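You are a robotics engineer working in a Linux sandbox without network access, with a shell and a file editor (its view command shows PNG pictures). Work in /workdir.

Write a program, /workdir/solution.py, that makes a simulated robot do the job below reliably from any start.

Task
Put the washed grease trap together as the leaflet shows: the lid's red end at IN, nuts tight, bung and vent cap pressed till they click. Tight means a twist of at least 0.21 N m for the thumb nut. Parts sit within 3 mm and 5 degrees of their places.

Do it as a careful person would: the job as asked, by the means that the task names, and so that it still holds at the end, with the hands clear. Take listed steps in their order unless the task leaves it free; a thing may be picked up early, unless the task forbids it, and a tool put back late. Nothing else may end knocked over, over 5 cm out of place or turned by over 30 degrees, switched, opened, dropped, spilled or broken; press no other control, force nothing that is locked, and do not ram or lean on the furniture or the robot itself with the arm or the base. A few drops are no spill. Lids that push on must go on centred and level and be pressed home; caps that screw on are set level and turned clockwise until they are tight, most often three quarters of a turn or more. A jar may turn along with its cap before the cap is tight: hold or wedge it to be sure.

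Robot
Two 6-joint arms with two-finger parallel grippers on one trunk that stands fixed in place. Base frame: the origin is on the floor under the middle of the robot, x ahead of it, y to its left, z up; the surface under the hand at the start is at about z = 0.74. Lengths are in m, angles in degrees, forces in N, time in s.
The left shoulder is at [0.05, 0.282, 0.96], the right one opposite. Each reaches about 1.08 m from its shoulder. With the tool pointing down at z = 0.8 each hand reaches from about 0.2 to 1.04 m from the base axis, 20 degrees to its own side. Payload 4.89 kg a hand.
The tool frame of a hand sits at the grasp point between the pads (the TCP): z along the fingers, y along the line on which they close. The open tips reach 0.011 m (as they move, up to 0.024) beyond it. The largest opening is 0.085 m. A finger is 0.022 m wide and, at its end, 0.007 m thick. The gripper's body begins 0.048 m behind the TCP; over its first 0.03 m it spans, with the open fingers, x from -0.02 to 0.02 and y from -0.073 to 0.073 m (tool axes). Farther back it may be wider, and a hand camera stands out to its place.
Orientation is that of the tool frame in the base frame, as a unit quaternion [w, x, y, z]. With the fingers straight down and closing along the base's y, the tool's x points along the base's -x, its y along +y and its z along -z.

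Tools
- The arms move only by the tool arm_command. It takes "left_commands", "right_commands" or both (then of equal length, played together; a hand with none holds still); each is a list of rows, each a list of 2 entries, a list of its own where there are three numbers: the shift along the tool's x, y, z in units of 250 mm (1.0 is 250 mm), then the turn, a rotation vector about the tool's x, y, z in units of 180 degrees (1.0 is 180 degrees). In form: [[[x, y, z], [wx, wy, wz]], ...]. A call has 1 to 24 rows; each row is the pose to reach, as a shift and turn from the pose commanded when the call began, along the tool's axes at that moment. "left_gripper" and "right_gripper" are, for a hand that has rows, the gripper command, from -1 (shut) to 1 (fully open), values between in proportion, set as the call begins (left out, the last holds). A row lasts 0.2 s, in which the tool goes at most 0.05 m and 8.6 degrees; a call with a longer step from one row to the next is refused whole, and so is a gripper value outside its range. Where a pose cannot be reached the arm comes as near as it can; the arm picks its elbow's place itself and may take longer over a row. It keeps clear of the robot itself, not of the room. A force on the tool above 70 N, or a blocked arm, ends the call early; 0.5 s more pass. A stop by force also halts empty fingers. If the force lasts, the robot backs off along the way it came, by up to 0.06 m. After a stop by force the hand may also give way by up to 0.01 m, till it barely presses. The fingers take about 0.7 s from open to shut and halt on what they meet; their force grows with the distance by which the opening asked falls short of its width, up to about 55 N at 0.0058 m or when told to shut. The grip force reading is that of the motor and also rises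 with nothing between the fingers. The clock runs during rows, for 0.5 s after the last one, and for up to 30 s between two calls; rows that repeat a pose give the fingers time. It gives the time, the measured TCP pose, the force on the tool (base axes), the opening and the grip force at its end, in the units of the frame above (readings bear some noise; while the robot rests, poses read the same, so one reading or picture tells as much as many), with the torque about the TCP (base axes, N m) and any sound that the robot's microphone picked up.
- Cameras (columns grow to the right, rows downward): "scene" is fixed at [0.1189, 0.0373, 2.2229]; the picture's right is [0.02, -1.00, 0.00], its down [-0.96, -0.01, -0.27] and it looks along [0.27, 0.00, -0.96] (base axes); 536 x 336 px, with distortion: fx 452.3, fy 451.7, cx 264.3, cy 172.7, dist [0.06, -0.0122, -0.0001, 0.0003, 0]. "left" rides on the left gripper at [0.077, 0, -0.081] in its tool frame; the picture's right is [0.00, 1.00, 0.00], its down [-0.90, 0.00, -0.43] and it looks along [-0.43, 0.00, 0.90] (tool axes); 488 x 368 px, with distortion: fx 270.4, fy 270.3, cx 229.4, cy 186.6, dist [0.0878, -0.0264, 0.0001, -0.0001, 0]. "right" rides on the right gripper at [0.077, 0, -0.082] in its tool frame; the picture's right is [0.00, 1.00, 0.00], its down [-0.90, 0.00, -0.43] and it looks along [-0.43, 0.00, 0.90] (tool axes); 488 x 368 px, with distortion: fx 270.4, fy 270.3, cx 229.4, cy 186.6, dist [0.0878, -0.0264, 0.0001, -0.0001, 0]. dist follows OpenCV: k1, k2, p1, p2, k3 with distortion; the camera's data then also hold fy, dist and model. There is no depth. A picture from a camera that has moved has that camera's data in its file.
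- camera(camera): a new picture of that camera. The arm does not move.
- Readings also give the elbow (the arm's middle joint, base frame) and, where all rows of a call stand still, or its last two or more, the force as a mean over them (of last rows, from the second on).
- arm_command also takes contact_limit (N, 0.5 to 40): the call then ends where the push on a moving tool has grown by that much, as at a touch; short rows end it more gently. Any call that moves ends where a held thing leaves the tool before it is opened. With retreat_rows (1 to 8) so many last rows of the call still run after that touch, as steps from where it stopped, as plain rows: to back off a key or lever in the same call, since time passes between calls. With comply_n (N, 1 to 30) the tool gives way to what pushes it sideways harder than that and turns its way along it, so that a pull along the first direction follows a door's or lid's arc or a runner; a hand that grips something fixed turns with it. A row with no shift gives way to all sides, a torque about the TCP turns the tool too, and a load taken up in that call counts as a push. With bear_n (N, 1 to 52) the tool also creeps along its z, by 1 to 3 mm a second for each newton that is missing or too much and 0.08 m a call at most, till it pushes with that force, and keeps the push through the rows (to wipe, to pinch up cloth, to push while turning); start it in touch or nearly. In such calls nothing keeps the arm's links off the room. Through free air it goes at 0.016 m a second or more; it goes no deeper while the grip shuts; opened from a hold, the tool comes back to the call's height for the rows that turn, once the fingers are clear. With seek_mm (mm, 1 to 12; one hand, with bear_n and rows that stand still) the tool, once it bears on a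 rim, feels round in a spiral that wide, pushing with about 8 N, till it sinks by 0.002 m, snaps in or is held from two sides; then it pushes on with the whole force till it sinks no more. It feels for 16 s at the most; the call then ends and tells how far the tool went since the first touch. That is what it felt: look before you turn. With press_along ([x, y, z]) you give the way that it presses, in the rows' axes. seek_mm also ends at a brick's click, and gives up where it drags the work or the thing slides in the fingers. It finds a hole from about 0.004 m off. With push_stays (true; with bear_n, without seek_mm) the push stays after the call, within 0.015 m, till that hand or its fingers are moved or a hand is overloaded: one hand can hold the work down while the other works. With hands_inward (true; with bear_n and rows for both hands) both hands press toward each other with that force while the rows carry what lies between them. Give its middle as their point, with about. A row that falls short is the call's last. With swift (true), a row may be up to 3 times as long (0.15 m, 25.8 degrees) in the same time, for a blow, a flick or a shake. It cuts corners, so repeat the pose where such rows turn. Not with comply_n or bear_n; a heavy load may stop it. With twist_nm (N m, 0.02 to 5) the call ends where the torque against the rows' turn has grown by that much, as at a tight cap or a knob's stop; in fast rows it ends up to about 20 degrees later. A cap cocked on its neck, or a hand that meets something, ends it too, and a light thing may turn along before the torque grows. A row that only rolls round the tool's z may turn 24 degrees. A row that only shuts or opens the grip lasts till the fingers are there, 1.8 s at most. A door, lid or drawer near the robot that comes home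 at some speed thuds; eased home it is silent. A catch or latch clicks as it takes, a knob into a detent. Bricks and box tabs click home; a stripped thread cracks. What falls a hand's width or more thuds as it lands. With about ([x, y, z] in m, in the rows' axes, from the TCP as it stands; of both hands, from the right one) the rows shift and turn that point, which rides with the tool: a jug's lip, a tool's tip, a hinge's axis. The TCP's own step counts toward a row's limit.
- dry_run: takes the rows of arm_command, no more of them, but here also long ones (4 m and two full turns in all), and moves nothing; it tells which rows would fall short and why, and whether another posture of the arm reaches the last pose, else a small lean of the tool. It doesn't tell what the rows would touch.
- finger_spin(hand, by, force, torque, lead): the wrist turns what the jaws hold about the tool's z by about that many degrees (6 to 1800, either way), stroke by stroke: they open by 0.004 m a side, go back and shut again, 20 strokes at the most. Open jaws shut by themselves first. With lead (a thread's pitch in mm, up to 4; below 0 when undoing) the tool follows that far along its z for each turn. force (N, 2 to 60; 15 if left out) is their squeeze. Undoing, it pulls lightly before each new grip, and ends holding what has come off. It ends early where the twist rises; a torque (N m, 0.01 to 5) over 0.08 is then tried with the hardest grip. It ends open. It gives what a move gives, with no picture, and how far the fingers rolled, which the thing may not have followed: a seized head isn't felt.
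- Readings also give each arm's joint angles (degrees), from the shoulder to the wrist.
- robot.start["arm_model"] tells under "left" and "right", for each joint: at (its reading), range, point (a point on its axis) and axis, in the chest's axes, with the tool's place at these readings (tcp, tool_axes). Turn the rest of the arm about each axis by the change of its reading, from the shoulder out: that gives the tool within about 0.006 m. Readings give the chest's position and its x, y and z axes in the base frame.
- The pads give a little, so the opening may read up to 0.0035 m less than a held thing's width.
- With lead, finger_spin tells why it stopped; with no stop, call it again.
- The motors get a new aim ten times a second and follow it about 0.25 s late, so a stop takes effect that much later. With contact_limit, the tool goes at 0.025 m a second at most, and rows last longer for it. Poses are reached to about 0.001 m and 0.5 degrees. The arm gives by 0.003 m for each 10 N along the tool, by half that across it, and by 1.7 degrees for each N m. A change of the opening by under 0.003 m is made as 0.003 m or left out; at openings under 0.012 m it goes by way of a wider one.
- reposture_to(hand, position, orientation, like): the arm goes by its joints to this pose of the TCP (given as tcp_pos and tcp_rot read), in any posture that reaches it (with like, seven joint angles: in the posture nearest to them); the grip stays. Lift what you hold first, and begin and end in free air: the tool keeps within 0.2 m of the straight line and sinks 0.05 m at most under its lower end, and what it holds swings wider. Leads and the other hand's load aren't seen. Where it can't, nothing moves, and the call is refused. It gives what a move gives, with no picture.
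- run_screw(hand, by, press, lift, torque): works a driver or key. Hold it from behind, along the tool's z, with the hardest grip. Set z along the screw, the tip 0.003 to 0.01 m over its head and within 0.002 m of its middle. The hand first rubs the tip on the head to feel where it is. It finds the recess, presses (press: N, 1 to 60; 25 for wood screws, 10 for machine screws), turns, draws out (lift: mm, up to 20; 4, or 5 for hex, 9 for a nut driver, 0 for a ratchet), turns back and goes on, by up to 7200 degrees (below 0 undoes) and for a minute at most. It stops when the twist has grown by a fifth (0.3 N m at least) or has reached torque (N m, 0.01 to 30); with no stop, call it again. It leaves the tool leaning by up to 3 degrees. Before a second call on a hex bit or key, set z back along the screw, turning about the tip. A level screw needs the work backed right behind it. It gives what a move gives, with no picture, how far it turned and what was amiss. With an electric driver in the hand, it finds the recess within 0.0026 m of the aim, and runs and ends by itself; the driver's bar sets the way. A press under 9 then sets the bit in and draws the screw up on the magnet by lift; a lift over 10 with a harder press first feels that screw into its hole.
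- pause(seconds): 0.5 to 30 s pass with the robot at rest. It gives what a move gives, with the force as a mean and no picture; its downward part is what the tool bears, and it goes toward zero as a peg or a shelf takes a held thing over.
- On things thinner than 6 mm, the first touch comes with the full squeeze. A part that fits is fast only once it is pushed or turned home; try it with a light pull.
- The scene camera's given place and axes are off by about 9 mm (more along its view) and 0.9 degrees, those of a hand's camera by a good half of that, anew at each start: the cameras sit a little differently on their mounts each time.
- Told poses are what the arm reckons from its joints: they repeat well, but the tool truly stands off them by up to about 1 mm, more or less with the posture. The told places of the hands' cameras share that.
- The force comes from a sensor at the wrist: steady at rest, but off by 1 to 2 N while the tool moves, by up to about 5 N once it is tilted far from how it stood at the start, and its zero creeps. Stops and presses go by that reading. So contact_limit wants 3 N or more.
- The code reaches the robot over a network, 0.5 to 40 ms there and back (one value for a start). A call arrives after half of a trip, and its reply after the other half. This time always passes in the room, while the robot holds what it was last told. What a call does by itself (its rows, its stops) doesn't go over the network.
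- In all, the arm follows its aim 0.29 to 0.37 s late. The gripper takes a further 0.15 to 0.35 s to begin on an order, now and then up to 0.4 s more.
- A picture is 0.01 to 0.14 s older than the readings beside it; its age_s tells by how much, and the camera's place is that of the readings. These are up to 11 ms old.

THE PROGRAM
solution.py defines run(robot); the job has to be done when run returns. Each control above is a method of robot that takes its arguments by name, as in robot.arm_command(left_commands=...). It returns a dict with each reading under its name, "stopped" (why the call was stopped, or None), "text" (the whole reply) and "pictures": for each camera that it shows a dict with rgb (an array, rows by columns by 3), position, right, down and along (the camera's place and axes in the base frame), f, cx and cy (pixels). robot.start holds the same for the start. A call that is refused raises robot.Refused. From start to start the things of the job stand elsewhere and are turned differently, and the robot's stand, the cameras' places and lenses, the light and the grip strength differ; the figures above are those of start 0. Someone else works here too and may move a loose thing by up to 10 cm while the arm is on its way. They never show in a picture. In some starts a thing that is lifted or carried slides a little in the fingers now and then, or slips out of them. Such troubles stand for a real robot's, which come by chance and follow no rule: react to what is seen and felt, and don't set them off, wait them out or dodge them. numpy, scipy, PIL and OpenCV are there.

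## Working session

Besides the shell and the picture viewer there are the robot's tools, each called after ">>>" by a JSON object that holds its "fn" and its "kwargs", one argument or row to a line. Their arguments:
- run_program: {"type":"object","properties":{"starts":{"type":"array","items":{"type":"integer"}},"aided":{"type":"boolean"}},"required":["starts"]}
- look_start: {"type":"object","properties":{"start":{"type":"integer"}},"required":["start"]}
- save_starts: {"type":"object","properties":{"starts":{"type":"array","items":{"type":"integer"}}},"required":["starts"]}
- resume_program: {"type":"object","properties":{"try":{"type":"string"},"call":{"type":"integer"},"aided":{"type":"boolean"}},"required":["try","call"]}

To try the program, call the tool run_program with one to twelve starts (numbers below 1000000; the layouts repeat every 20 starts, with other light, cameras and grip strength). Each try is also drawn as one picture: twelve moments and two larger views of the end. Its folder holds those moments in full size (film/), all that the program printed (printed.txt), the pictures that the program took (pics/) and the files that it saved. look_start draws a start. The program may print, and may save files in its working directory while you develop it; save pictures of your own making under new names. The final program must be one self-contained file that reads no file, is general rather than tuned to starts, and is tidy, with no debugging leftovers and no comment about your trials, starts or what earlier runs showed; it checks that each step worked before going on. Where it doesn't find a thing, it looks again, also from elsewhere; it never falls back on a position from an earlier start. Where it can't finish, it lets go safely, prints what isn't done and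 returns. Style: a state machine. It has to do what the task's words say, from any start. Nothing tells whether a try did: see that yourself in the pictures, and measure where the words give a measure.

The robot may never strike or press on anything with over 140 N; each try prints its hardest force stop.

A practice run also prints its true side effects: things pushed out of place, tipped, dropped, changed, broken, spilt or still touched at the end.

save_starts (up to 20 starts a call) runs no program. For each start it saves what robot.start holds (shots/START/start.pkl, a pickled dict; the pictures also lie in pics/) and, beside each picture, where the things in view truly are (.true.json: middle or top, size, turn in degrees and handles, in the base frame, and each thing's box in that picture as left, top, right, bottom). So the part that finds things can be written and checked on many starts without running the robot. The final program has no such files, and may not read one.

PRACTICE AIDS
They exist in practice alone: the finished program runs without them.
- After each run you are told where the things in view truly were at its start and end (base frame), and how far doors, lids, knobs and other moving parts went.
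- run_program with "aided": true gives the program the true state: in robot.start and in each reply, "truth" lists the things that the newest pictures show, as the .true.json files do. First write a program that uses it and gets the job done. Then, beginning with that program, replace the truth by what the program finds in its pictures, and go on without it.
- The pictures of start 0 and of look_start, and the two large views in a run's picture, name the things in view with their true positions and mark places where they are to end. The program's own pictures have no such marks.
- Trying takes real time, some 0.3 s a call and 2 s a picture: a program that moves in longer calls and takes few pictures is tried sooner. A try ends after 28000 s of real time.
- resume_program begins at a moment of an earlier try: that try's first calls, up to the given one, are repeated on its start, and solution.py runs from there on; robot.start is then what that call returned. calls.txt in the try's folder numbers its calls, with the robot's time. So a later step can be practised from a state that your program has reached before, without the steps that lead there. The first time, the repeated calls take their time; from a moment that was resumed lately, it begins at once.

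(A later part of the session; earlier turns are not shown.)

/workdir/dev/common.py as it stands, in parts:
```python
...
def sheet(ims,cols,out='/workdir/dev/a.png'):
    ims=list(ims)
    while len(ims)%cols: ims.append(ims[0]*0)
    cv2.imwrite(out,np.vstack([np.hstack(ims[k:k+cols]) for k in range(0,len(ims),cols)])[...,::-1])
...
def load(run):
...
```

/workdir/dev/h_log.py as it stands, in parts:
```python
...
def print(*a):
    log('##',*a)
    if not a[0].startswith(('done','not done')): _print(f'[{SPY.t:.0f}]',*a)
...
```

>>> {"fn": "run_program", "kwargs": {
  "starts": [500,501,502,503,504,505,506,507,508,509,510,511]
}}

```text
start 500: the program ran to its end; ended at 1647 s after 648 calls; force stops 0; side effects: none; picture: runs/032_start500/film.png
truly, at the start (base frame, m): grease trap tank middle [0.61, 0.13, 0.819], turned -80.0 degrees; baffle plate middle [0.695, -0.255, 0.811], turned -81.0 degrees; weir plate middle [0.688, -0.214, 0.811], turned -81.0 degrees; baffle plate middle [0.702, -0.295, 0.811], turned -81.0 degrees; scrap basket middle [0.656, -0.122, 0.787], turned -83.0 degrees; standpipe middle [0.515, -0.189, 0.772], turned 74.0 degrees; pipe hood middle [0.41, -0.141, 0.764], turned -2.0 degrees; grease trap lid middle [0.559, 0.474, 0.764], turned 165.0 degrees; thumb nut middle [0.447, 0.275, 0.748], turned -107.0 degrees; thumb nut middle [0.441, 0.213, 0.748], turned 73.0 degrees; thumb nut middle [0.371, 0.229, 0.748], turned 106.0 degrees; thumb nut middle [0.409, 0.096, 0.748], turned 72.0 degrees; inspection bung middle [0.424, -0.009, 0.75], turned 79.0 degrees; vent cap middle [0.407, -0.076, 0.752], turned -14.0 degrees; bearing ring middle [0.525, -0.38, 0.744], turned -90.0 degrees; baffle holder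 middle [0.695, -0.253, 0.758], turned -81.0 degrees
truly, at the end (base frame, m): grease trap tank middle [0.61, 0.13, 0.819], turned -81.0 degrees; grease trap lid middle [0.61, 0.129, 0.905], turned -80.0 degrees; thumb nut middle [0.685, 0.254, 0.893], turned -58.0 degrees; thumb nut middle [0.535, 0.006, 0.893], turned -11.0 degrees; thumb nut middle [0.499, 0.223, 0.893], turned 98.0 degrees; thumb nut middle [0.721, 0.037, 0.893], turned 32.0 degrees; inspection bung middle [0.593, 0.228, 0.889], turned 74.0 degrees; vent cap middle [0.627, 0.03, 0.898], turned -5.0 degrees
[478] thumb nut 1 tight: the thumb nut is not between the fingers
[1648] the grease trap is put together

start 501: the program ran to its end; ended at 1580 s after 602 calls; force stops 0; side effects: none; picture: runs/032_start501/film.png
truly, at the start (base frame, m): grease trap tank middle [0.57, 0.189, 0.819], turned -83.0 degrees; baffle plate middle [0.596, -0.213, 0.811], turned -96.0 degrees; weir plate middle [0.6, -0.172, 0.811], turned -96.0 degrees; baffle plate middle [0.592, -0.253, 0.811], turned -96.0 degrees; scrap basket middle [0.617, -0.062, 0.787], turned -103.0 degrees; standpipe middle [0.37, -0.221, 0.772], turned 21.0 degrees; pipe hood middle [0.46, -0.081, 0.764], turned -140.0 degrees; grease trap lid middle [0.485, 0.529, 0.764], turned -5.0 degrees; thumb nut middle [0.383, 0.366, 0.748], turned -16.0 degrees; thumb nut middle [0.395, 0.313, 0.748], turned 1.0 degrees; thumb nut middle [0.414, 0.202, 0.748], turned 89.0 degrees; thumb nut middle [0.322, 0.2, 0.748], turned -57.0 degrees; inspection bung middle [0.39, 0.062, 0.75], turned 80.0 degrees; vent cap middle [0.388, -0.109, 0.752], turned 30.0 degrees; baffle holder middle [0.596, -0.211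, 0.758], turned -96.0 degrees; filter cup middle [0.585, -0.37, 0.755], turned -90.0 degrees
truly, at the end (base frame, m): grease trap tank middle [0.569, 0.189, 0.819], turned -83.0 degrees; grease trap lid middle [0.569, 0.19, 0.905], turned -83.0 degrees; thumb nut middle [0.491, 0.068, 0.893], turned -14.0 degrees; thumb nut middle [0.462, 0.286, 0.893], turned -23.0 degrees; thumb nut middle [0.648, 0.311, 0.893], turned 78.0 degrees; thumb nut middle [0.677, 0.092, 0.893], turned -85.0 degrees; inspection bung middle [0.557, 0.289, 0.889], turned 57.0 degrees; vent cap middle [0.582, 0.091, 0.898], turned 37.0 degrees
[712] thumb nut 2 tight: the thumb nut is not between the fingers
[1580] the grease trap is put together

start 502: the program ran to its end; ended at 1543 s after 589 calls; force stops 0; side effects: none; picture: runs/032_start502/film.png
truly, at the start (base frame, m): grease trap tank middle [0.463, 0.074, 0.819], turned -93.0 degrees; baffle plate middle [0.498, -0.325, 0.811], turned -82.0 degrees; weir plate middle [0.492, -0.284, 0.811], turned -82.0 degrees; baffle plate middle [0.503, -0.365, 0.811], turned -82.0 degrees; scrap basket middle [0.513, -0.173, 0.787], turned -87.0 degrees; standpipe middle [0.285, -0.167, 0.772], turned 175.0 degrees; pipe hood middle [0.293, -0.31, 0.764], turned 164.0 degrees; grease trap lid middle [0.489, 0.389, 0.764], turned 175.0 degrees; thumb nut middle [0.279, 0.169, 0.748], turned 76.0 degrees; thumb nut middle [0.22, 0.208, 0.748], turned 100.0 degrees; thumb nut middle [0.286, 0.106, 0.748], turned 158.0 degrees; thumb nut middle [0.253, 0.029, 0.748], turned 0.0 degrees; inspection bung middle [0.266, -0.03, 0.75], turned 16.0 degrees; vent cap middle [0.229, -0.147, 0.752], turned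 173.0 degrees; baffle holder middle [0.497, -0.323, 0.758], turned -82.0 degrees; filter cup middle [0.485, -0.47, 0.755], turned -90.0 degrees
truly, at the end (base frame, m): grease trap tank middle [0.463, 0.074, 0.819], turned -93.0 degrees; grease trap lid middle [0.462, 0.074, 0.905], turned -93.0 degrees; thumb nut middle [0.562, 0.179, 0.893], turned 68.0 degrees; thumb nut middle [0.363, -0.031, 0.893], turned 46.0 degrees; thumb nut middle [0.551, -0.041, 0.893], turned 137.0 degrees; thumb nut middle [0.374, 0.189, 0.893], turned 13.0 degrees; inspection bung middle [0.468, 0.174, 0.889], turned -3.0 degrees; vent cap middle [0.457, -0.026, 0.898], turned -175.0 degrees
[1182] thumb nut 4 tight: the right arm fell short of its aim
[1544] the grease trap is put together

start 503: the program ran to its end; ended at 1587 s after 609 calls; force stops 0; side effects: none; picture: runs/032_start503/film.png
truly, at the start (base frame, m): grease trap tank middle [0.544, 0.196, 0.819], turned -89.0 degrees; baffle plate middle [0.6, -0.21, 0.811], turned -117.0 degrees; weir plate middle [0.619, -0.172, 0.811], turned -117.0 degrees; baffle plate middle [0.582, -0.246, 0.811], turned -117.0 degrees; scrap basket middle [0.573, -0.048, 0.787], turned -88.0 degrees; standpipe middle [0.371, -0.011, 0.772], turned -77.0 degrees; pipe hood middle [0.441, -0.116, 0.764], turned -47.0 degrees; grease trap lid middle [0.512, 0.517, 0.764], turned -5.0 degrees; thumb nut middle [0.359, 0.328, 0.748], turned 101.0 degrees; thumb nut middle [0.393, 0.271, 0.748], turned 173.0 degrees; thumb nut middle [0.339, 0.241, 0.748], turned 101.0 degrees; thumb nut middle [0.387, 0.15, 0.748], turned 103.0 degrees; inspection bung middle [0.357, 0.065, 0.75], turned -4.0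 degrees; vent cap middle [0.317, -0.108, 0.752], turned 80.0 degrees; grease trap leaflet middle [0.847, 0.262, 0.873], turned -84.0 degrees; baffle holder middle [0.601, -0.208, 0.758], turned -117.0 degrees
truly, at the end (base frame, m): grease trap tank middle [0.543, 0.196, 0.819], turned -89.0 degrees; grease trap lid middle [0.542, 0.196, 0.905], turned -89.0 degrees; thumb nut middle [0.447, 0.304, 0.893], turned 64.0 degrees; thumb nut middle [0.451, 0.084, 0.893], turned -165.0 degrees; thumb nut middle [0.639, 0.087, 0.893], turned 87.0 degrees; thumb nut middle [0.635, 0.307, 0.893], turned 82.0 degrees; inspection bung middle [0.54, 0.296, 0.889], turned 88.0 degrees; vent cap middle [0.544, 0.096, 0.898], turned 80.0 degrees
[1587] the grease trap is put together

start 504: the program ran to its end; ended at 1606 s after 628 calls; force stops 0; side effects: none; picture: runs/032_start504/film.png
truly, at the start (base frame, m): grease trap tank middle [0.505, 0.245, 0.819], turned -93.0 degrees; baffle plate middle [0.614, -0.163, 0.811], turned -123.0 degrees; weir plate middle [0.637, -0.127, 0.811], turned -123.0 degrees; baffle plate middle [0.593, -0.196, 0.811], turned -123.0 degrees; scrap basket middle [0.6, 0.0, 0.787], turned -77.0 degrees; standpipe middle [0.312, -0.066, 0.772], turned -138.0 degrees; pipe hood middle [0.428, -0.008, 0.764], turned 166.0 degrees; grease trap lid middle [0.439, 0.573, 0.764], turned 4.0 degrees; thumb nut middle [0.316, 0.382, 0.748], turned 101.0 degrees; thumb nut middle [0.324, 0.327, 0.748], turned -115.0 degrees; thumb nut middle [0.305, 0.266, 0.748], turned 88.0 degrees; thumb nut middle [0.337, 0.176, 0.748], turned 179.0 degrees; inspection bung middle [0.322, 0.102, 0.75], turned 152.0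 degrees; vent cap middle [0.296, -0.005, 0.752], turned 28.0 degrees; baffle holder middle [0.615, -0.161, 0.758], turned -123.0 degrees; grease trap leaflet middle [0.806, 0.321, 0.873], turned -99.0 degrees
truly, at the end (base frame, m): grease trap tank middle [0.505, 0.246, 0.819], turned -93.0 degrees; grease trap lid middle [0.505, 0.246, 0.905], turned -94.0 degrees; thumb nut middle [0.418, 0.361, 0.893], turned 85.0 degrees; thumb nut middle [0.605, 0.35, 0.893], turned -131.0 degrees; thumb nut middle [0.592, 0.131, 0.893], turned 50.0 degrees; thumb nut middle [0.405, 0.142, 0.893], turned 135.0 degrees; inspection bung middle [0.512, 0.346, 0.889], turned -121.0 degrees; vent cap middle [0.499, 0.147, 0.898], turned 24.0 degrees
[132] hood on the standpipe: the hood is not where it was
[1606] the grease trap is put together

start 505: the program ran to its end; ended at 1694 s after 657 calls; force stops 0; side effects: none; picture: runs/032_start505/film.png
truly, at the start (base frame, m): grease trap tank middle [0.523, 0.133, 0.819], turned -90.0 degrees; baffle plate middle [0.566, -0.252, 0.811], turned -122.0 degrees; weir plate middle [0.588, -0.216, 0.811], turned -122.0 degrees; baffle plate middle [0.544, -0.286, 0.811], turned -122.0 degrees; scrap basket middle [0.446, -0.09, 0.787], turned -92.0 degrees; standpipe middle [0.395, -0.242, 0.772], turned -1.0 degrees; pipe hood middle [0.322, -0.283, 0.764], turned -85.0 degrees; grease trap lid middle [0.534, 0.467, 0.764], turned 3.0 degrees; thumb nut middle [0.305, 0.298, 0.748], turned 167.0 degrees; thumb nut middle [0.354, 0.233, 0.748], turned 120.0 degrees; thumb nut middle [0.37, 0.175, 0.748], turned -120.0 degrees; thumb nut middle [0.377, 0.087, 0.748], turned 120.0 degrees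; inspection bung middle [0.341, 0.008, 0.75], turned 93.0 degrees; vent cap middle [0.296, -0.119, 0.752], turned -12.0 degrees; baffle holder middle [0.567, -0.25, 0.758], turned -122.0 degrees; grease trap leaflet middle [0.78, 0.121, 0.873], turned -89.0 degrees
truly, at the end (base frame, m): grease trap tank middle [0.523, 0.133, 0.819], turned -90.0 degrees; grease trap lid middle [0.523, 0.133, 0.905], turned -90.0 degrees; thumb nut middle [0.617, 0.023, 0.893], turned 120.0 degrees; thumb nut middle [0.429, 0.243, 0.893], turned 133.0 degrees; thumb nut middle [0.617, 0.243, 0.893], turned -133.0 degrees; thumb nut middle [0.429, 0.023, 0.893], turned 94.0 degrees; inspection bung middle [0.523, 0.233, 0.889], turned 77.0 degrees; vent cap middle [0.523, 0.033, 0.898], turned 4.0 degrees
[502] thumb nut 1 tight: the thumb nut is not between the fingers
[1694] the grease trap is put together

start 506: the program ran to its end; ended at 1742 s after 678 calls; force stops 0; side effects: none; picture: runs/032_start506/film.png
truly, at the start (base frame, m): grease trap tank middle [0.537, 0.138, 0.819], turned -87.0 degrees; baffle plate middle [0.594, -0.248, 0.811], turned -60.0 degrees; weir plate middle [0.573, -0.211, 0.811], turned -60.0 degrees; baffle plate middle [0.614, -0.282, 0.811], turned -60.0 degrees; scrap basket middle [0.531, -0.097, 0.787], turned -96.0 degrees; standpipe middle [0.394, -0.168, 0.772], turned 88.0 degrees; pipe hood middle [0.424, -0.253, 0.764], turned 105.0 degrees; grease trap lid middle [0.546, 0.475, 0.764], turned -163.0 degrees; thumb nut middle [0.379, 0.29, 0.748], turned 37.0 degrees; thumb nut middle [0.355, 0.231, 0.748], turned -84.0 degrees; thumb nut middle [0.362, 0.155, 0.748], turned -55.0 degrees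; thumb nut middle [0.354, 0.089, 0.748], turned -16.0 degrees; inspection bung middle [0.36, 0.013, 0.75], turned 130.0 degrees; vent cap middle [0.381, -0.085, 0.752], turned -144.0 degrees; baffle holder middle [0.593, -0.246, 0.758], turned -60.0 degrees; filter cup middle [0.585, -0.42, 0.755], turned -90.0 degrees
truly, at the end (base frame, m): grease trap tank middle [0.536, 0.137, 0.819], turned -87.0 degrees; grease trap lid middle [0.536, 0.137, 0.905], turned -87.0 degrees; thumb nut middle [0.448, 0.023, 0.893], turned 51.0 degrees; thumb nut middle [0.436, 0.242, 0.893], turned -93.0 degrees; thumb nut middle [0.636, 0.033, 0.893], turned -71.0 degrees; thumb nut middle [0.624, 0.252, 0.893], turned -34.0 degrees; inspection bung middle [0.53, 0.237, 0.889], turned 130.0 degrees; vent cap middle [0.541, 0.037, 0.898], turned -142.0 degrees
[63] standpipe on the outlet stub: the standpipe is not between the fingers
[576] thumb nut 1 tight: it slipped out of the fingers
[1742] the grease trap is put together

start 507: the program ran to its end; ended at 1667 s after 631 calls; force stops 0; side effects: none; picture: runs/032_start507/film.png
truly, at the start (base frame, m): grease trap tank middle [0.596, 0.164, 0.819], turned 5.0 degrees; baffle plate middle [0.589, -0.213, 0.811], turned -80.0 degrees; weir plate middle [0.582, -0.172, 0.811], turned -80.0 degrees; baffle plate middle [0.596, -0.252, 0.811], turned -80.0 degrees; scrap basket middle [0.664, -0.049, 0.787], turned -100.0 degrees; standpipe middle [0.45, -0.009, 0.772], turned -47.0 degrees; pipe hood middle [0.376, -0.202, 0.764], turned -171.0 degrees; grease trap lid middle [0.517, 0.509, 0.764], turned -172.0 degrees; thumb nut middle [0.464, 0.334, 0.748], turned 109.0 degrees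; thumb nut middle [0.374, 0.276, 0.748], turned -27.0 degrees; thumb nut middle [0.342, 0.211, 0.748], turned -78.0 degrees; thumb nut middle [0.323, 0.15, 0.748], turned 141.0 degrees; inspection bung middle [0.349, 0.057, 0.75], turned 94.0 degrees; vent cap middle [0.329, -0.094, 0.752], turned -41.0 degrees; baffle holder middle [0.589, -0.211, 0.758], turned -80.0 degrees; bearing ring middle [0.475, -0.33, 0.744], turned -90.0 degrees
truly, at the end (base frame, m): grease trap tank middle [0.596, 0.164, 0.819], turned 5.0 degrees; grease trap lid middle [0.597, 0.164, 0.905], turned 5.0 degrees; thumb nut middle [0.495, 0.061, 0.893], turned 25.0 degrees; thumb nut middle [0.478, 0.248, 0.893], turned -74.0 degrees; thumb nut middle [0.714, 0.08, 0.893], turned -125.0 degrees; thumb nut middle [0.697, 0.268, 0.893], turned 154.0 degrees; inspection bung middle [0.497, 0.155, 0.889], turned 85.0 degrees; vent cap middle [0.696, 0.173, 0.898], turned -4.0 degrees
[1668] the grease trap is put together

start 508: the program ran to its end; ended at 1653 s after 641 calls; force stops 0; side effects: none; picture: runs/032_start508/film.png
truly, at the start (base frame, m): grease trap tank middle [0.473, 0.267, 0.819], turned -93.0 degrees; baffle plate middle [0.549, -0.168, 0.811], turned -111.0 degrees; weir plate middle [0.564, -0.129, 0.811], turned -111.0 degrees; baffle plate middle [0.535, -0.206, 0.811], turned -111.0 degrees; scrap basket middle [0.491, 0.005, 0.787], turned 104.0 degrees; pipe hood middle [0.286, -0.107, 0.764], turned -4.0 degrees; grease trap lid middle [0.393, 0.603, 0.764], turned 1.0 degrees; thumb nut middle [0.271, 0.388, 0.748], turned 153.0 degrees; thumb nut middle [0.32, 0.218, 0.748], turned 27.0 degrees; thumb nut middle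 [0.254, 0.267, 0.748], turned -180.0 degrees; thumb nut middle [0.319, 0.159, 0.748], turned -178.0 degrees; inspection bung middle [0.286, 0.1, 0.75], turned 82.0 degrees; vent cap middle [0.239, 0.164, 0.752], turned -166.0 degrees; baffle holder middle [0.55, -0.166, 0.758], turned -111.0 degrees; grease trap leaflet middle [0.733, 0.191, 0.873], turned -84.0 degrees; filter cup middle [0.485, -0.32, 0.755], turned -90.0 degrees
truly, at the end (base frame, m): grease trap tank middle [0.473, 0.267, 0.819], turned -93.0 degrees; scrap basket middle [0.478, 0.367, 0.827], turned 88.0 degrees; grease trap lid middle [0.474, 0.267, 0.905], turned -93.0 degrees; thumb nut middle [0.385, 0.382, 0.893], turned 144.0 degrees; thumb nut middle [0.572, 0.373, 0.893], turned 28.0 degrees; thumb nut middle [0.562, 0.153, 0.893], turned 153.0 degrees; thumb nut middle [0.374, 0.162, 0.893], turned 156.0 degrees; inspection bung middle [0.479, 0.367, 0.889], turned 169.0 degrees; vent cap middle [0.47, 0.168, 0.898], turned 176.0 degrees
[429] lid with its red end at IN: the lid is not between the fingers
[1653] the grease trap is put together

start 509: the program ran to its end; ended at 1653 s after 622 calls; force stops 0; side effects: none; picture: runs/032_start509/film.png
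truly, at the start (base frame, m): grease trap tank middle [0.741, 0.149, 0.819], turned 179.0 degrees; baffle plate middle [0.829, -0.26, 0.811], turned -105.0 degrees; weir plate middle [0.84, -0.22, 0.811], turned -105.0 degrees; baffle plate middle [0.819, -0.299, 0.811], turned -105.0 degrees; scrap basket middle [0.794, -0.068, 0.787], turned 1.0 degrees; standpipe middle [0.478, -0.094, 0.772], turned 59.0 degrees; pipe hood middle [0.622, -0.111, 0.764], turned 166.0 degrees; grease trap lid middle [0.662, 0.449, 0.764], turned 73.0 degrees; thumb nut middle [0.467, 0.27, 0.748], turned -98.0 degrees; thumb nut middle [0.497, 0.216, 0.748], turned -28.0 degrees; thumb nut middle [0.521, 0.164, 0.748], turned 90.0 degrees; thumb nut middle [0.517, 0.096, 0.748], turned -67.0 degrees; inspection bung middle [0.51, 0.01, 0.75], turned 89.0 degrees; vent cap middle [0.705, -0.036, 0.752], turned 56.0 degrees; bearing ring middle [0.625, -0.38, 0.744], turned -90.0 degrees; baffle holder middle [0.83, -0.258, 0.758], turned -105.0 degrees
truly, at the end (base frame, m): grease trap tank middle [0.741, 0.149, 0.819], turned 179.0 degrees; grease trap lid middle [0.74, 0.148, 0.905], turned 179.0 degrees; thumb nut middle [0.852, 0.241, 0.893], turned -118.0 degrees; thumb nut middle [0.63, 0.056, 0.893], turned -50.0 degrees; thumb nut middle [0.85, 0.053, 0.893], turned 67.0 degrees; thumb nut middle [0.632, 0.244, 0.893], turned -91.0 degrees; inspection bung middle [0.84, 0.147, 0.889], turned 103.0 degrees; vent cap middle [0.64, 0.149, 0.898], turned 41.0 degrees
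[1653] the grease trap is put together

start 510: the program ran to its end; ended at 1579 s after 581 calls; force stops 0; side effects: none; picture: runs/032_start510/film.png
truly, at the start (base frame, m): grease trap tank middle [0.677, 0.131, 0.819], turned -88.0 degrees; baffle plate middle [0.79, -0.248, 0.811], turned -97.0 degrees; weir plate middle [0.794, -0.207, 0.811], turned -97.0 degrees; baffle plate middle [0.785, -0.288, 0.811], turned -97.0 degrees; scrap basket middle [0.611, -0.133, 0.787], turned -64.0 degrees; standpipe middle [0.54, -0.289, 0.772], turned 38.0 degrees; pipe hood middle [0.459, -0.111, 0.764], turned 108.0 degrees; grease trap lid middle [0.674, 0.451, 0.764], turned -5.0 degrees; thumb nut middle [0.429, 0.332, 0.748], turned -21.0 degrees; thumb nut middle [0.531, 0.256, 0.748], turned 34.0 degrees; thumb nut middle [0.471, 0.276, 0.748], turned 60.0 degrees; thumb nut middle [0.444, 0.2, 0.748], turned -59.0 degrees; inspection bung middle [0.514, 0.179, 0.75], turned -168.0 degrees; vent cap middle [0.47, -0.011, 0.752], turned -128.0 degrees; knurled nut middle [0.495, -0.38, 0.749], turned 90.0 degrees; bearing ring middle [0.575, -0.38, 0.744], turned -90.0 degrees
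truly, at the end (base frame, m): grease trap tank middle [0.677, 0.13, 0.819], turned -88.0 degrees; grease trap lid middle [0.677, 0.129, 0.905], turned -88.0 degrees; thumb nut middle [0.578, 0.236, 0.893], turned -39.0 degrees; thumb nut middle [0.587, 0.016, 0.893], turned -14.0 degrees; thumb nut middle [0.775, 0.024, 0.893], turned 27.0 degrees; thumb nut middle [0.766, 0.244, 0.893], turned -64.0 degrees; inspection bung middle [0.672, 0.229, 0.889], turned 165.0 degrees; vent cap middle [0.681, 0.029, 0.898], turned -142.0 degrees
[1579] the grease trap is put together

start 511: the program ran to its end; ended at 1713 s after 678 calls; force stops 0; side effects: none; picture: runs/032_start511/film.png
truly, at the start (base frame, m): grease trap tank middle [0.599, 0.085, 0.819], turned 85.0 degrees; baffle plate middle [0.468, -0.323, 0.811], turned -97.0 degrees; weir plate middle [0.473, -0.281, 0.811], turned -97.0 degrees; baffle plate middle [0.463, -0.362, 0.811], turned -97.0 degrees; scrap basket middle [0.64, -0.187, 0.787], turned -90.0 degrees; standpipe middle [0.331, -0.274, 0.772], turned -158.0 degrees; pipe hood middle [0.455, -0.207, 0.764], turned -90.0 degrees; grease trap lid middle [0.498, 0.432, 0.764], turned 3.0 degrees; thumb nut middle [0.33, 0.148, 0.748], turned 161.0 degrees; thumb nut middle [0.404, 0.2, 0.748], turned 163.0 degrees; thumb nut middle [0.413, 0.114, 0.748], turned 151.0 degrees; thumb nut middle [0.379, 0.038, 0.748], turned 175.0 degrees; inspection bung middle [0.43, -0.039, 0.75], turned -166.0 degrees; vent cap middle [0.427, -0.109, 0.752], turned 29.0 degrees; baffle holder middle [0.468, -0.321, 0.758], turned -97.0 degrees; grease trap leaflet middle [0.872, 0.105, 0.873], turned -93.0 degrees
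truly, at the end (base frame, m): grease trap tank middle [0.598, 0.085, 0.819], turned 85.0 degrees; scrap basket middle [0.589, -0.013, 0.827], turned -95.0 degrees; grease trap lid middle [0.597, 0.084, 0.905], turned 85.0 degrees; thumb nut middle [0.701, 0.186, 0.893], turned 158.0 degrees; thumb nut middle [0.514, 0.203, 0.893], turned 154.0 degrees; thumb nut middle [0.681, -0.033, 0.893], turned 149.0 degrees; thumb nut middle [0.494, -0.016, 0.893], turned 149.0 degrees; inspection bung middle [0.588, -0.016, 0.889], turned 174.0 degrees; vent cap middle [0.607, 0.183, 0.898], turned 39.0 degrees
[151] hood on the standpipe: the hand met something on its way
[1713] the grease trap is put together
```

```bash
cd /workdir; cat dev/sh.py; python3 dev/sh.py 032_start502 1150 1260 'zzz' | cut -c1-200; echo; python3 dev/sh.py 032_start511 120 215 'zzz' | cut -c1-220
```

```text
import sys,re
run,t0,t1=sys.argv[1],float(sys.argv[2]),float(sys.argv[3]); skip=sys.argv[4].split('|') if len(sys.argv)>4 else []
for l in open(f'/workdir/runs/{run}/log.txt'):
    m=re.match(r'\[(\d+)\]',l)
    if m and t0<=int(m[1])<=t1 and not any(s in l for s in skip): print(re.sub(r' +',' ',l.rstrip())[:170])
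[1150] spin 228.0 the twist at the wrist rose to the torque asked for [-111. 93.7 173. ] F=[ 0.4 -0.3 0.4] T=[ 6.6 8.4 -4. ]
[1153] check
[1162] feel True [-110. 93.9 185.6] F=[ 0.1 -0.3 1.8] T=[ 5.9 1.3 -4. ] aim 179.2
[1164] press 4.0 [-110. 93.9 185.6] F=[-0.2 -1.5 5.7] T=[10.8 4.6 1. ]
[1165] ## done: thumb nut 3 tight
[1165] next_step
[1165] approach thumb nut 4 tight
[1170] plan right yaw 60 pitch 0.0 cost 3
[1182] MET right [-121.4 -250.8 157.3] F=[ 0.7 -0.4 0.4] T=[ 5.5 10.3 2. ] [59.9 0.1 0.1] [219. 207.5 837. ]
[1182] ## thumb nut 4 tight: the right arm fell short of its aim
[1182] recover
[1183] survey
[1198] stock [('rack', 493, -326), ('bung', 265, -30), ('thumb', 219, 207), ('vent ', 229, -148)]
[1198] leads []
[1198] examine
[1198] approach thumb nut 4 tight
[1202] dry run refuses right right hand would fall short: row 6, 7, 8, 9 (row 6: the arm would meet the other arm; short by 0.075 m and 0.0 degrees; another posture of th
[1202] plan left yaw 330 pitch -10.0 cost 16
[1214] fit nut 0.73/56 d=[0.6 0.4 0. ] 0.0
[1214] grip
[1219] fit nut 0.91/56 d=[ 0.3 -0. 0. ] 0.0
[1221] carry
[1228] fit nut 0.98/42 d=[ 0.4 -0.6 -0.5] 0.0
[1228] fit nut 0.95/42 d=[ 0.5 -0.6 4.4] 0.0
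[1228] fit nut 0.90/42 d=[ 1.1 -0.7 8.6] 0.0
[1228] fit nut 0.00/44 d=[0. 0. 0.] 0.0
[1228] fit lid 0.85/63 d=[-0.6 0.4 0. ] 0.3
[1228] insert
[1231] fit nut 0.93/42 d=[-0.1 -0. 0.1] 0.0
[1231] fit nut 0.93/42 d=[ 0.1 -0.1 4.8] 0.0
[1231] fit nut 0.17/45 d=[-0.4 0. -3.8] 0.0
[1231] fit nut 0.17/45 d=[-0.1 0.2 -1.1] 0.0
[1236] feel True [109. -94.2 178.1] F=[ 0.8 -0.6 1. ] T=[ 7.5 11.4 -2. ] aim 178.7
[1236] press 6.0 [109. -94.2 178.1] F=[ 0.8 -0.6 1. ] T=[ 7.5 11.4 -2. ]
[1237] feel True [109. -94.2 178.1] F=[ 1. -0.1 1.6] T=[ 6.3 14.3 -4. ] aim 166.2
[1240] tighten
[1242] fit nut 0.79/56 d=[-0. -0. 0.3] 0.0

[131] press 50.0 [ 95.6 -0.5 120.8] F=[-7.9 6.6 51.2] T=[34.2 32.2 2. ]
[132] STOP stopped in row 3 (right hand): the held thing left the tool; the commanded pose is now the measured one
[133] ## done: standpipe on the outlet stub
[133] next_step
[133] approach hood on the standpipe
[133] plan right yaw 285 pitch 0.0 cost 8
[147] fit hood 0.59/64 d=[-1.5 -0.6 0. ] 0.0
[147] grip
[151] MET right [-303.5 116.5 63.8] F=[0.4 0.7 2.6] T=[-12.7 6.9 3. ] [-74.9 0. 0.2] [ 454.2 -206.8 780. ]
[151] ## hood on the standpipe: the hand met something on its way
[151] recover
[155] survey
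[181] stock [('lid', 499, 432), ('baske', 639, -187), ('rack', 467, -323), ('bung', 429, -39), ('hood', 516, -214), ('thumb', 380, 38), ('thumb', 405, 200), ('thumb', 414
[181] leads [[516, -214, 740], [533, -90, 740], [472, -425, 740], [467, 17, 740], [394, -425, 740], [475, -488, 740]]
[181] examine
```

View /workdir/runs/032_start506/film.png

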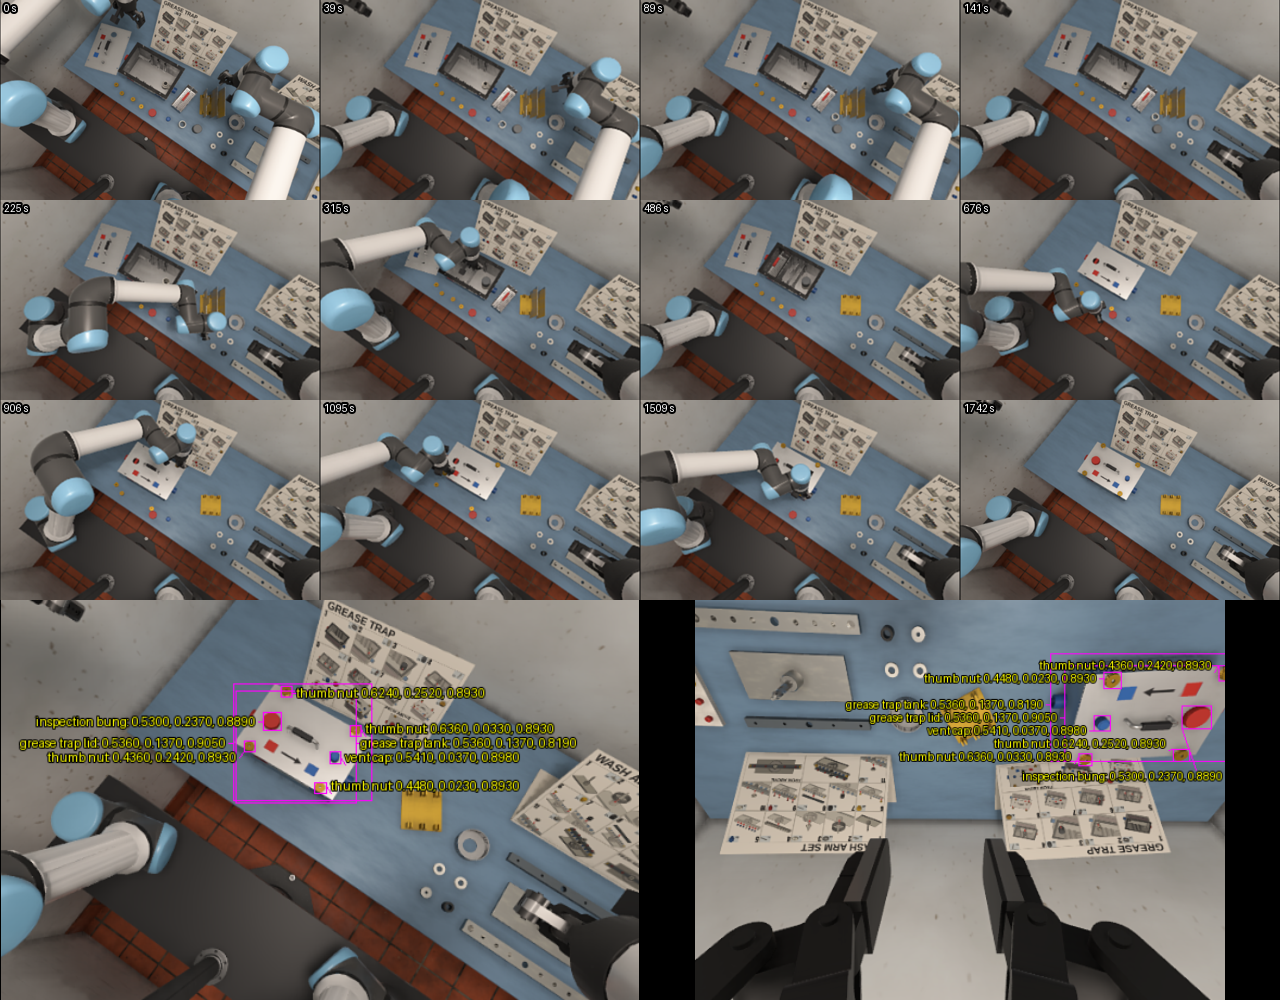

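```bash
cd /workdir; ls runs/002_start0 | head -40; awk 'length>120{print FILENAME":"FNR": "length}' src/*.py; python3 -m pyflakes dev/core.py 2>&1 | head; cat > /tmp/u.py <<'EOF'
import ast,re,collections
src=open('/workdir/dev/core.py').read(); t=ast.parse(src)
names=set()
for n in ast.walk(t):
    if isinstance(n,(ast.FunctionDef,ast.ClassDef)): names.add(n.name)
    if isinstance(n,ast.Name) and isinstance(n.ctx,ast.Store): names.add(n.id)
    if isinstance(n,ast.Attribute) and isinstance(n.ctx,ast.Store): names.add(n.attr)
    if isinstance(n,ast.arg): names.add(n.arg)
loads=collections.Counter()
for n in ast.walk(t):
    if isinstance(n,ast.Name) and isinstance(n.ctx,ast.Load): loads[n.id]+=1
    if isinstance(n,ast.Attribute) and isinstance(n.ctx,ast.Load): loads[n.attr]+=1
print(sorted(n for n in names if not loads[n]))
for f in ast.walk(t):
    if isinstance(f,ast.FunctionDef):
        l={n.id for n in ast.walk(f) if isinstance(n,ast.Name) and isinstance(n.ctx,ast.Load)}
        s={n.id for n in ast.walk(f) if isinstance(n,ast.Name) and isinstance(n.ctx,ast.Store)}|{a.arg for a in f.args.args}
        u=s-l-{'_','self','cls'}
        if u: print(f.name,u)
EOF
python3 /tmp/u.py
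```

```text
calls.txt
film
film.png
l0.pkl
l1.pkl
l2.pkl
l3.pkl
l4.pkl
l5.pkl
l6.pkl
l7.pkl
l8.pkl
leaf0.pkl
leaf1.pkl
leaf2.pkl
leaf3.pkl
leaf4.pkl
leaf5.pkl
pics
printed.txt
r0.pkl
r1.pkl
r2.pkl
r3.pkl
r4.pkl
solution.py
src/30_parts.py:175: 122
src/30_parts.py:189: 125
src/40_search.py:81: 127
src/60_plan.py:24: 121
src/60_plan.py:29: 124
src/60_plan.py:30: 130
src/60_plan.py:59: 123
src/70_job.py:46: 121
src/70_job.py:250: 121
src/70_job.py:273: 122
src/70_job.py:638: 122
python3.13: No module named pyflakes
['_', '__add__', '__call__', '__getitem__', '__init__', '__matmul__', 'approach', 'carry', 'check', 'colours', 'drag', 'examine', 'find_tank', 'grip', 'inspect', 'next_step', 'put_back', 'recover', 'stand_up', 'survey', 'tighten', 'withdraw']
lid_outline {'eye'}
```

```bash
cd /workdir; cat > /tmp/t.py <<'EOF'
from common import *
ims=[]
for k in range(6):
    d=pickle.load(open(f'../runs/002_start0/leaf{k}.pkl','rb'))
    def find(d):
        if isinstance(d,dict):
            if 'rgb' in d: return d['rgb']
            for v in d.values():
                r=find(v)
                if r is not None: return r
        if isinstance(d,(list,tuple)):
            for v in d:
                r=find(v)
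                if r is not None: return r
    ims.append(cv2.resize(np.asarray(find(d),np.uint8)[::-1,::-1],None,fx=1.25,fy=1.25,interpolation=cv2.INTER_CUBIC))
sheet(ims,3)
EOF
dev/py /tmp/t.py
```

```text
(no output)
```

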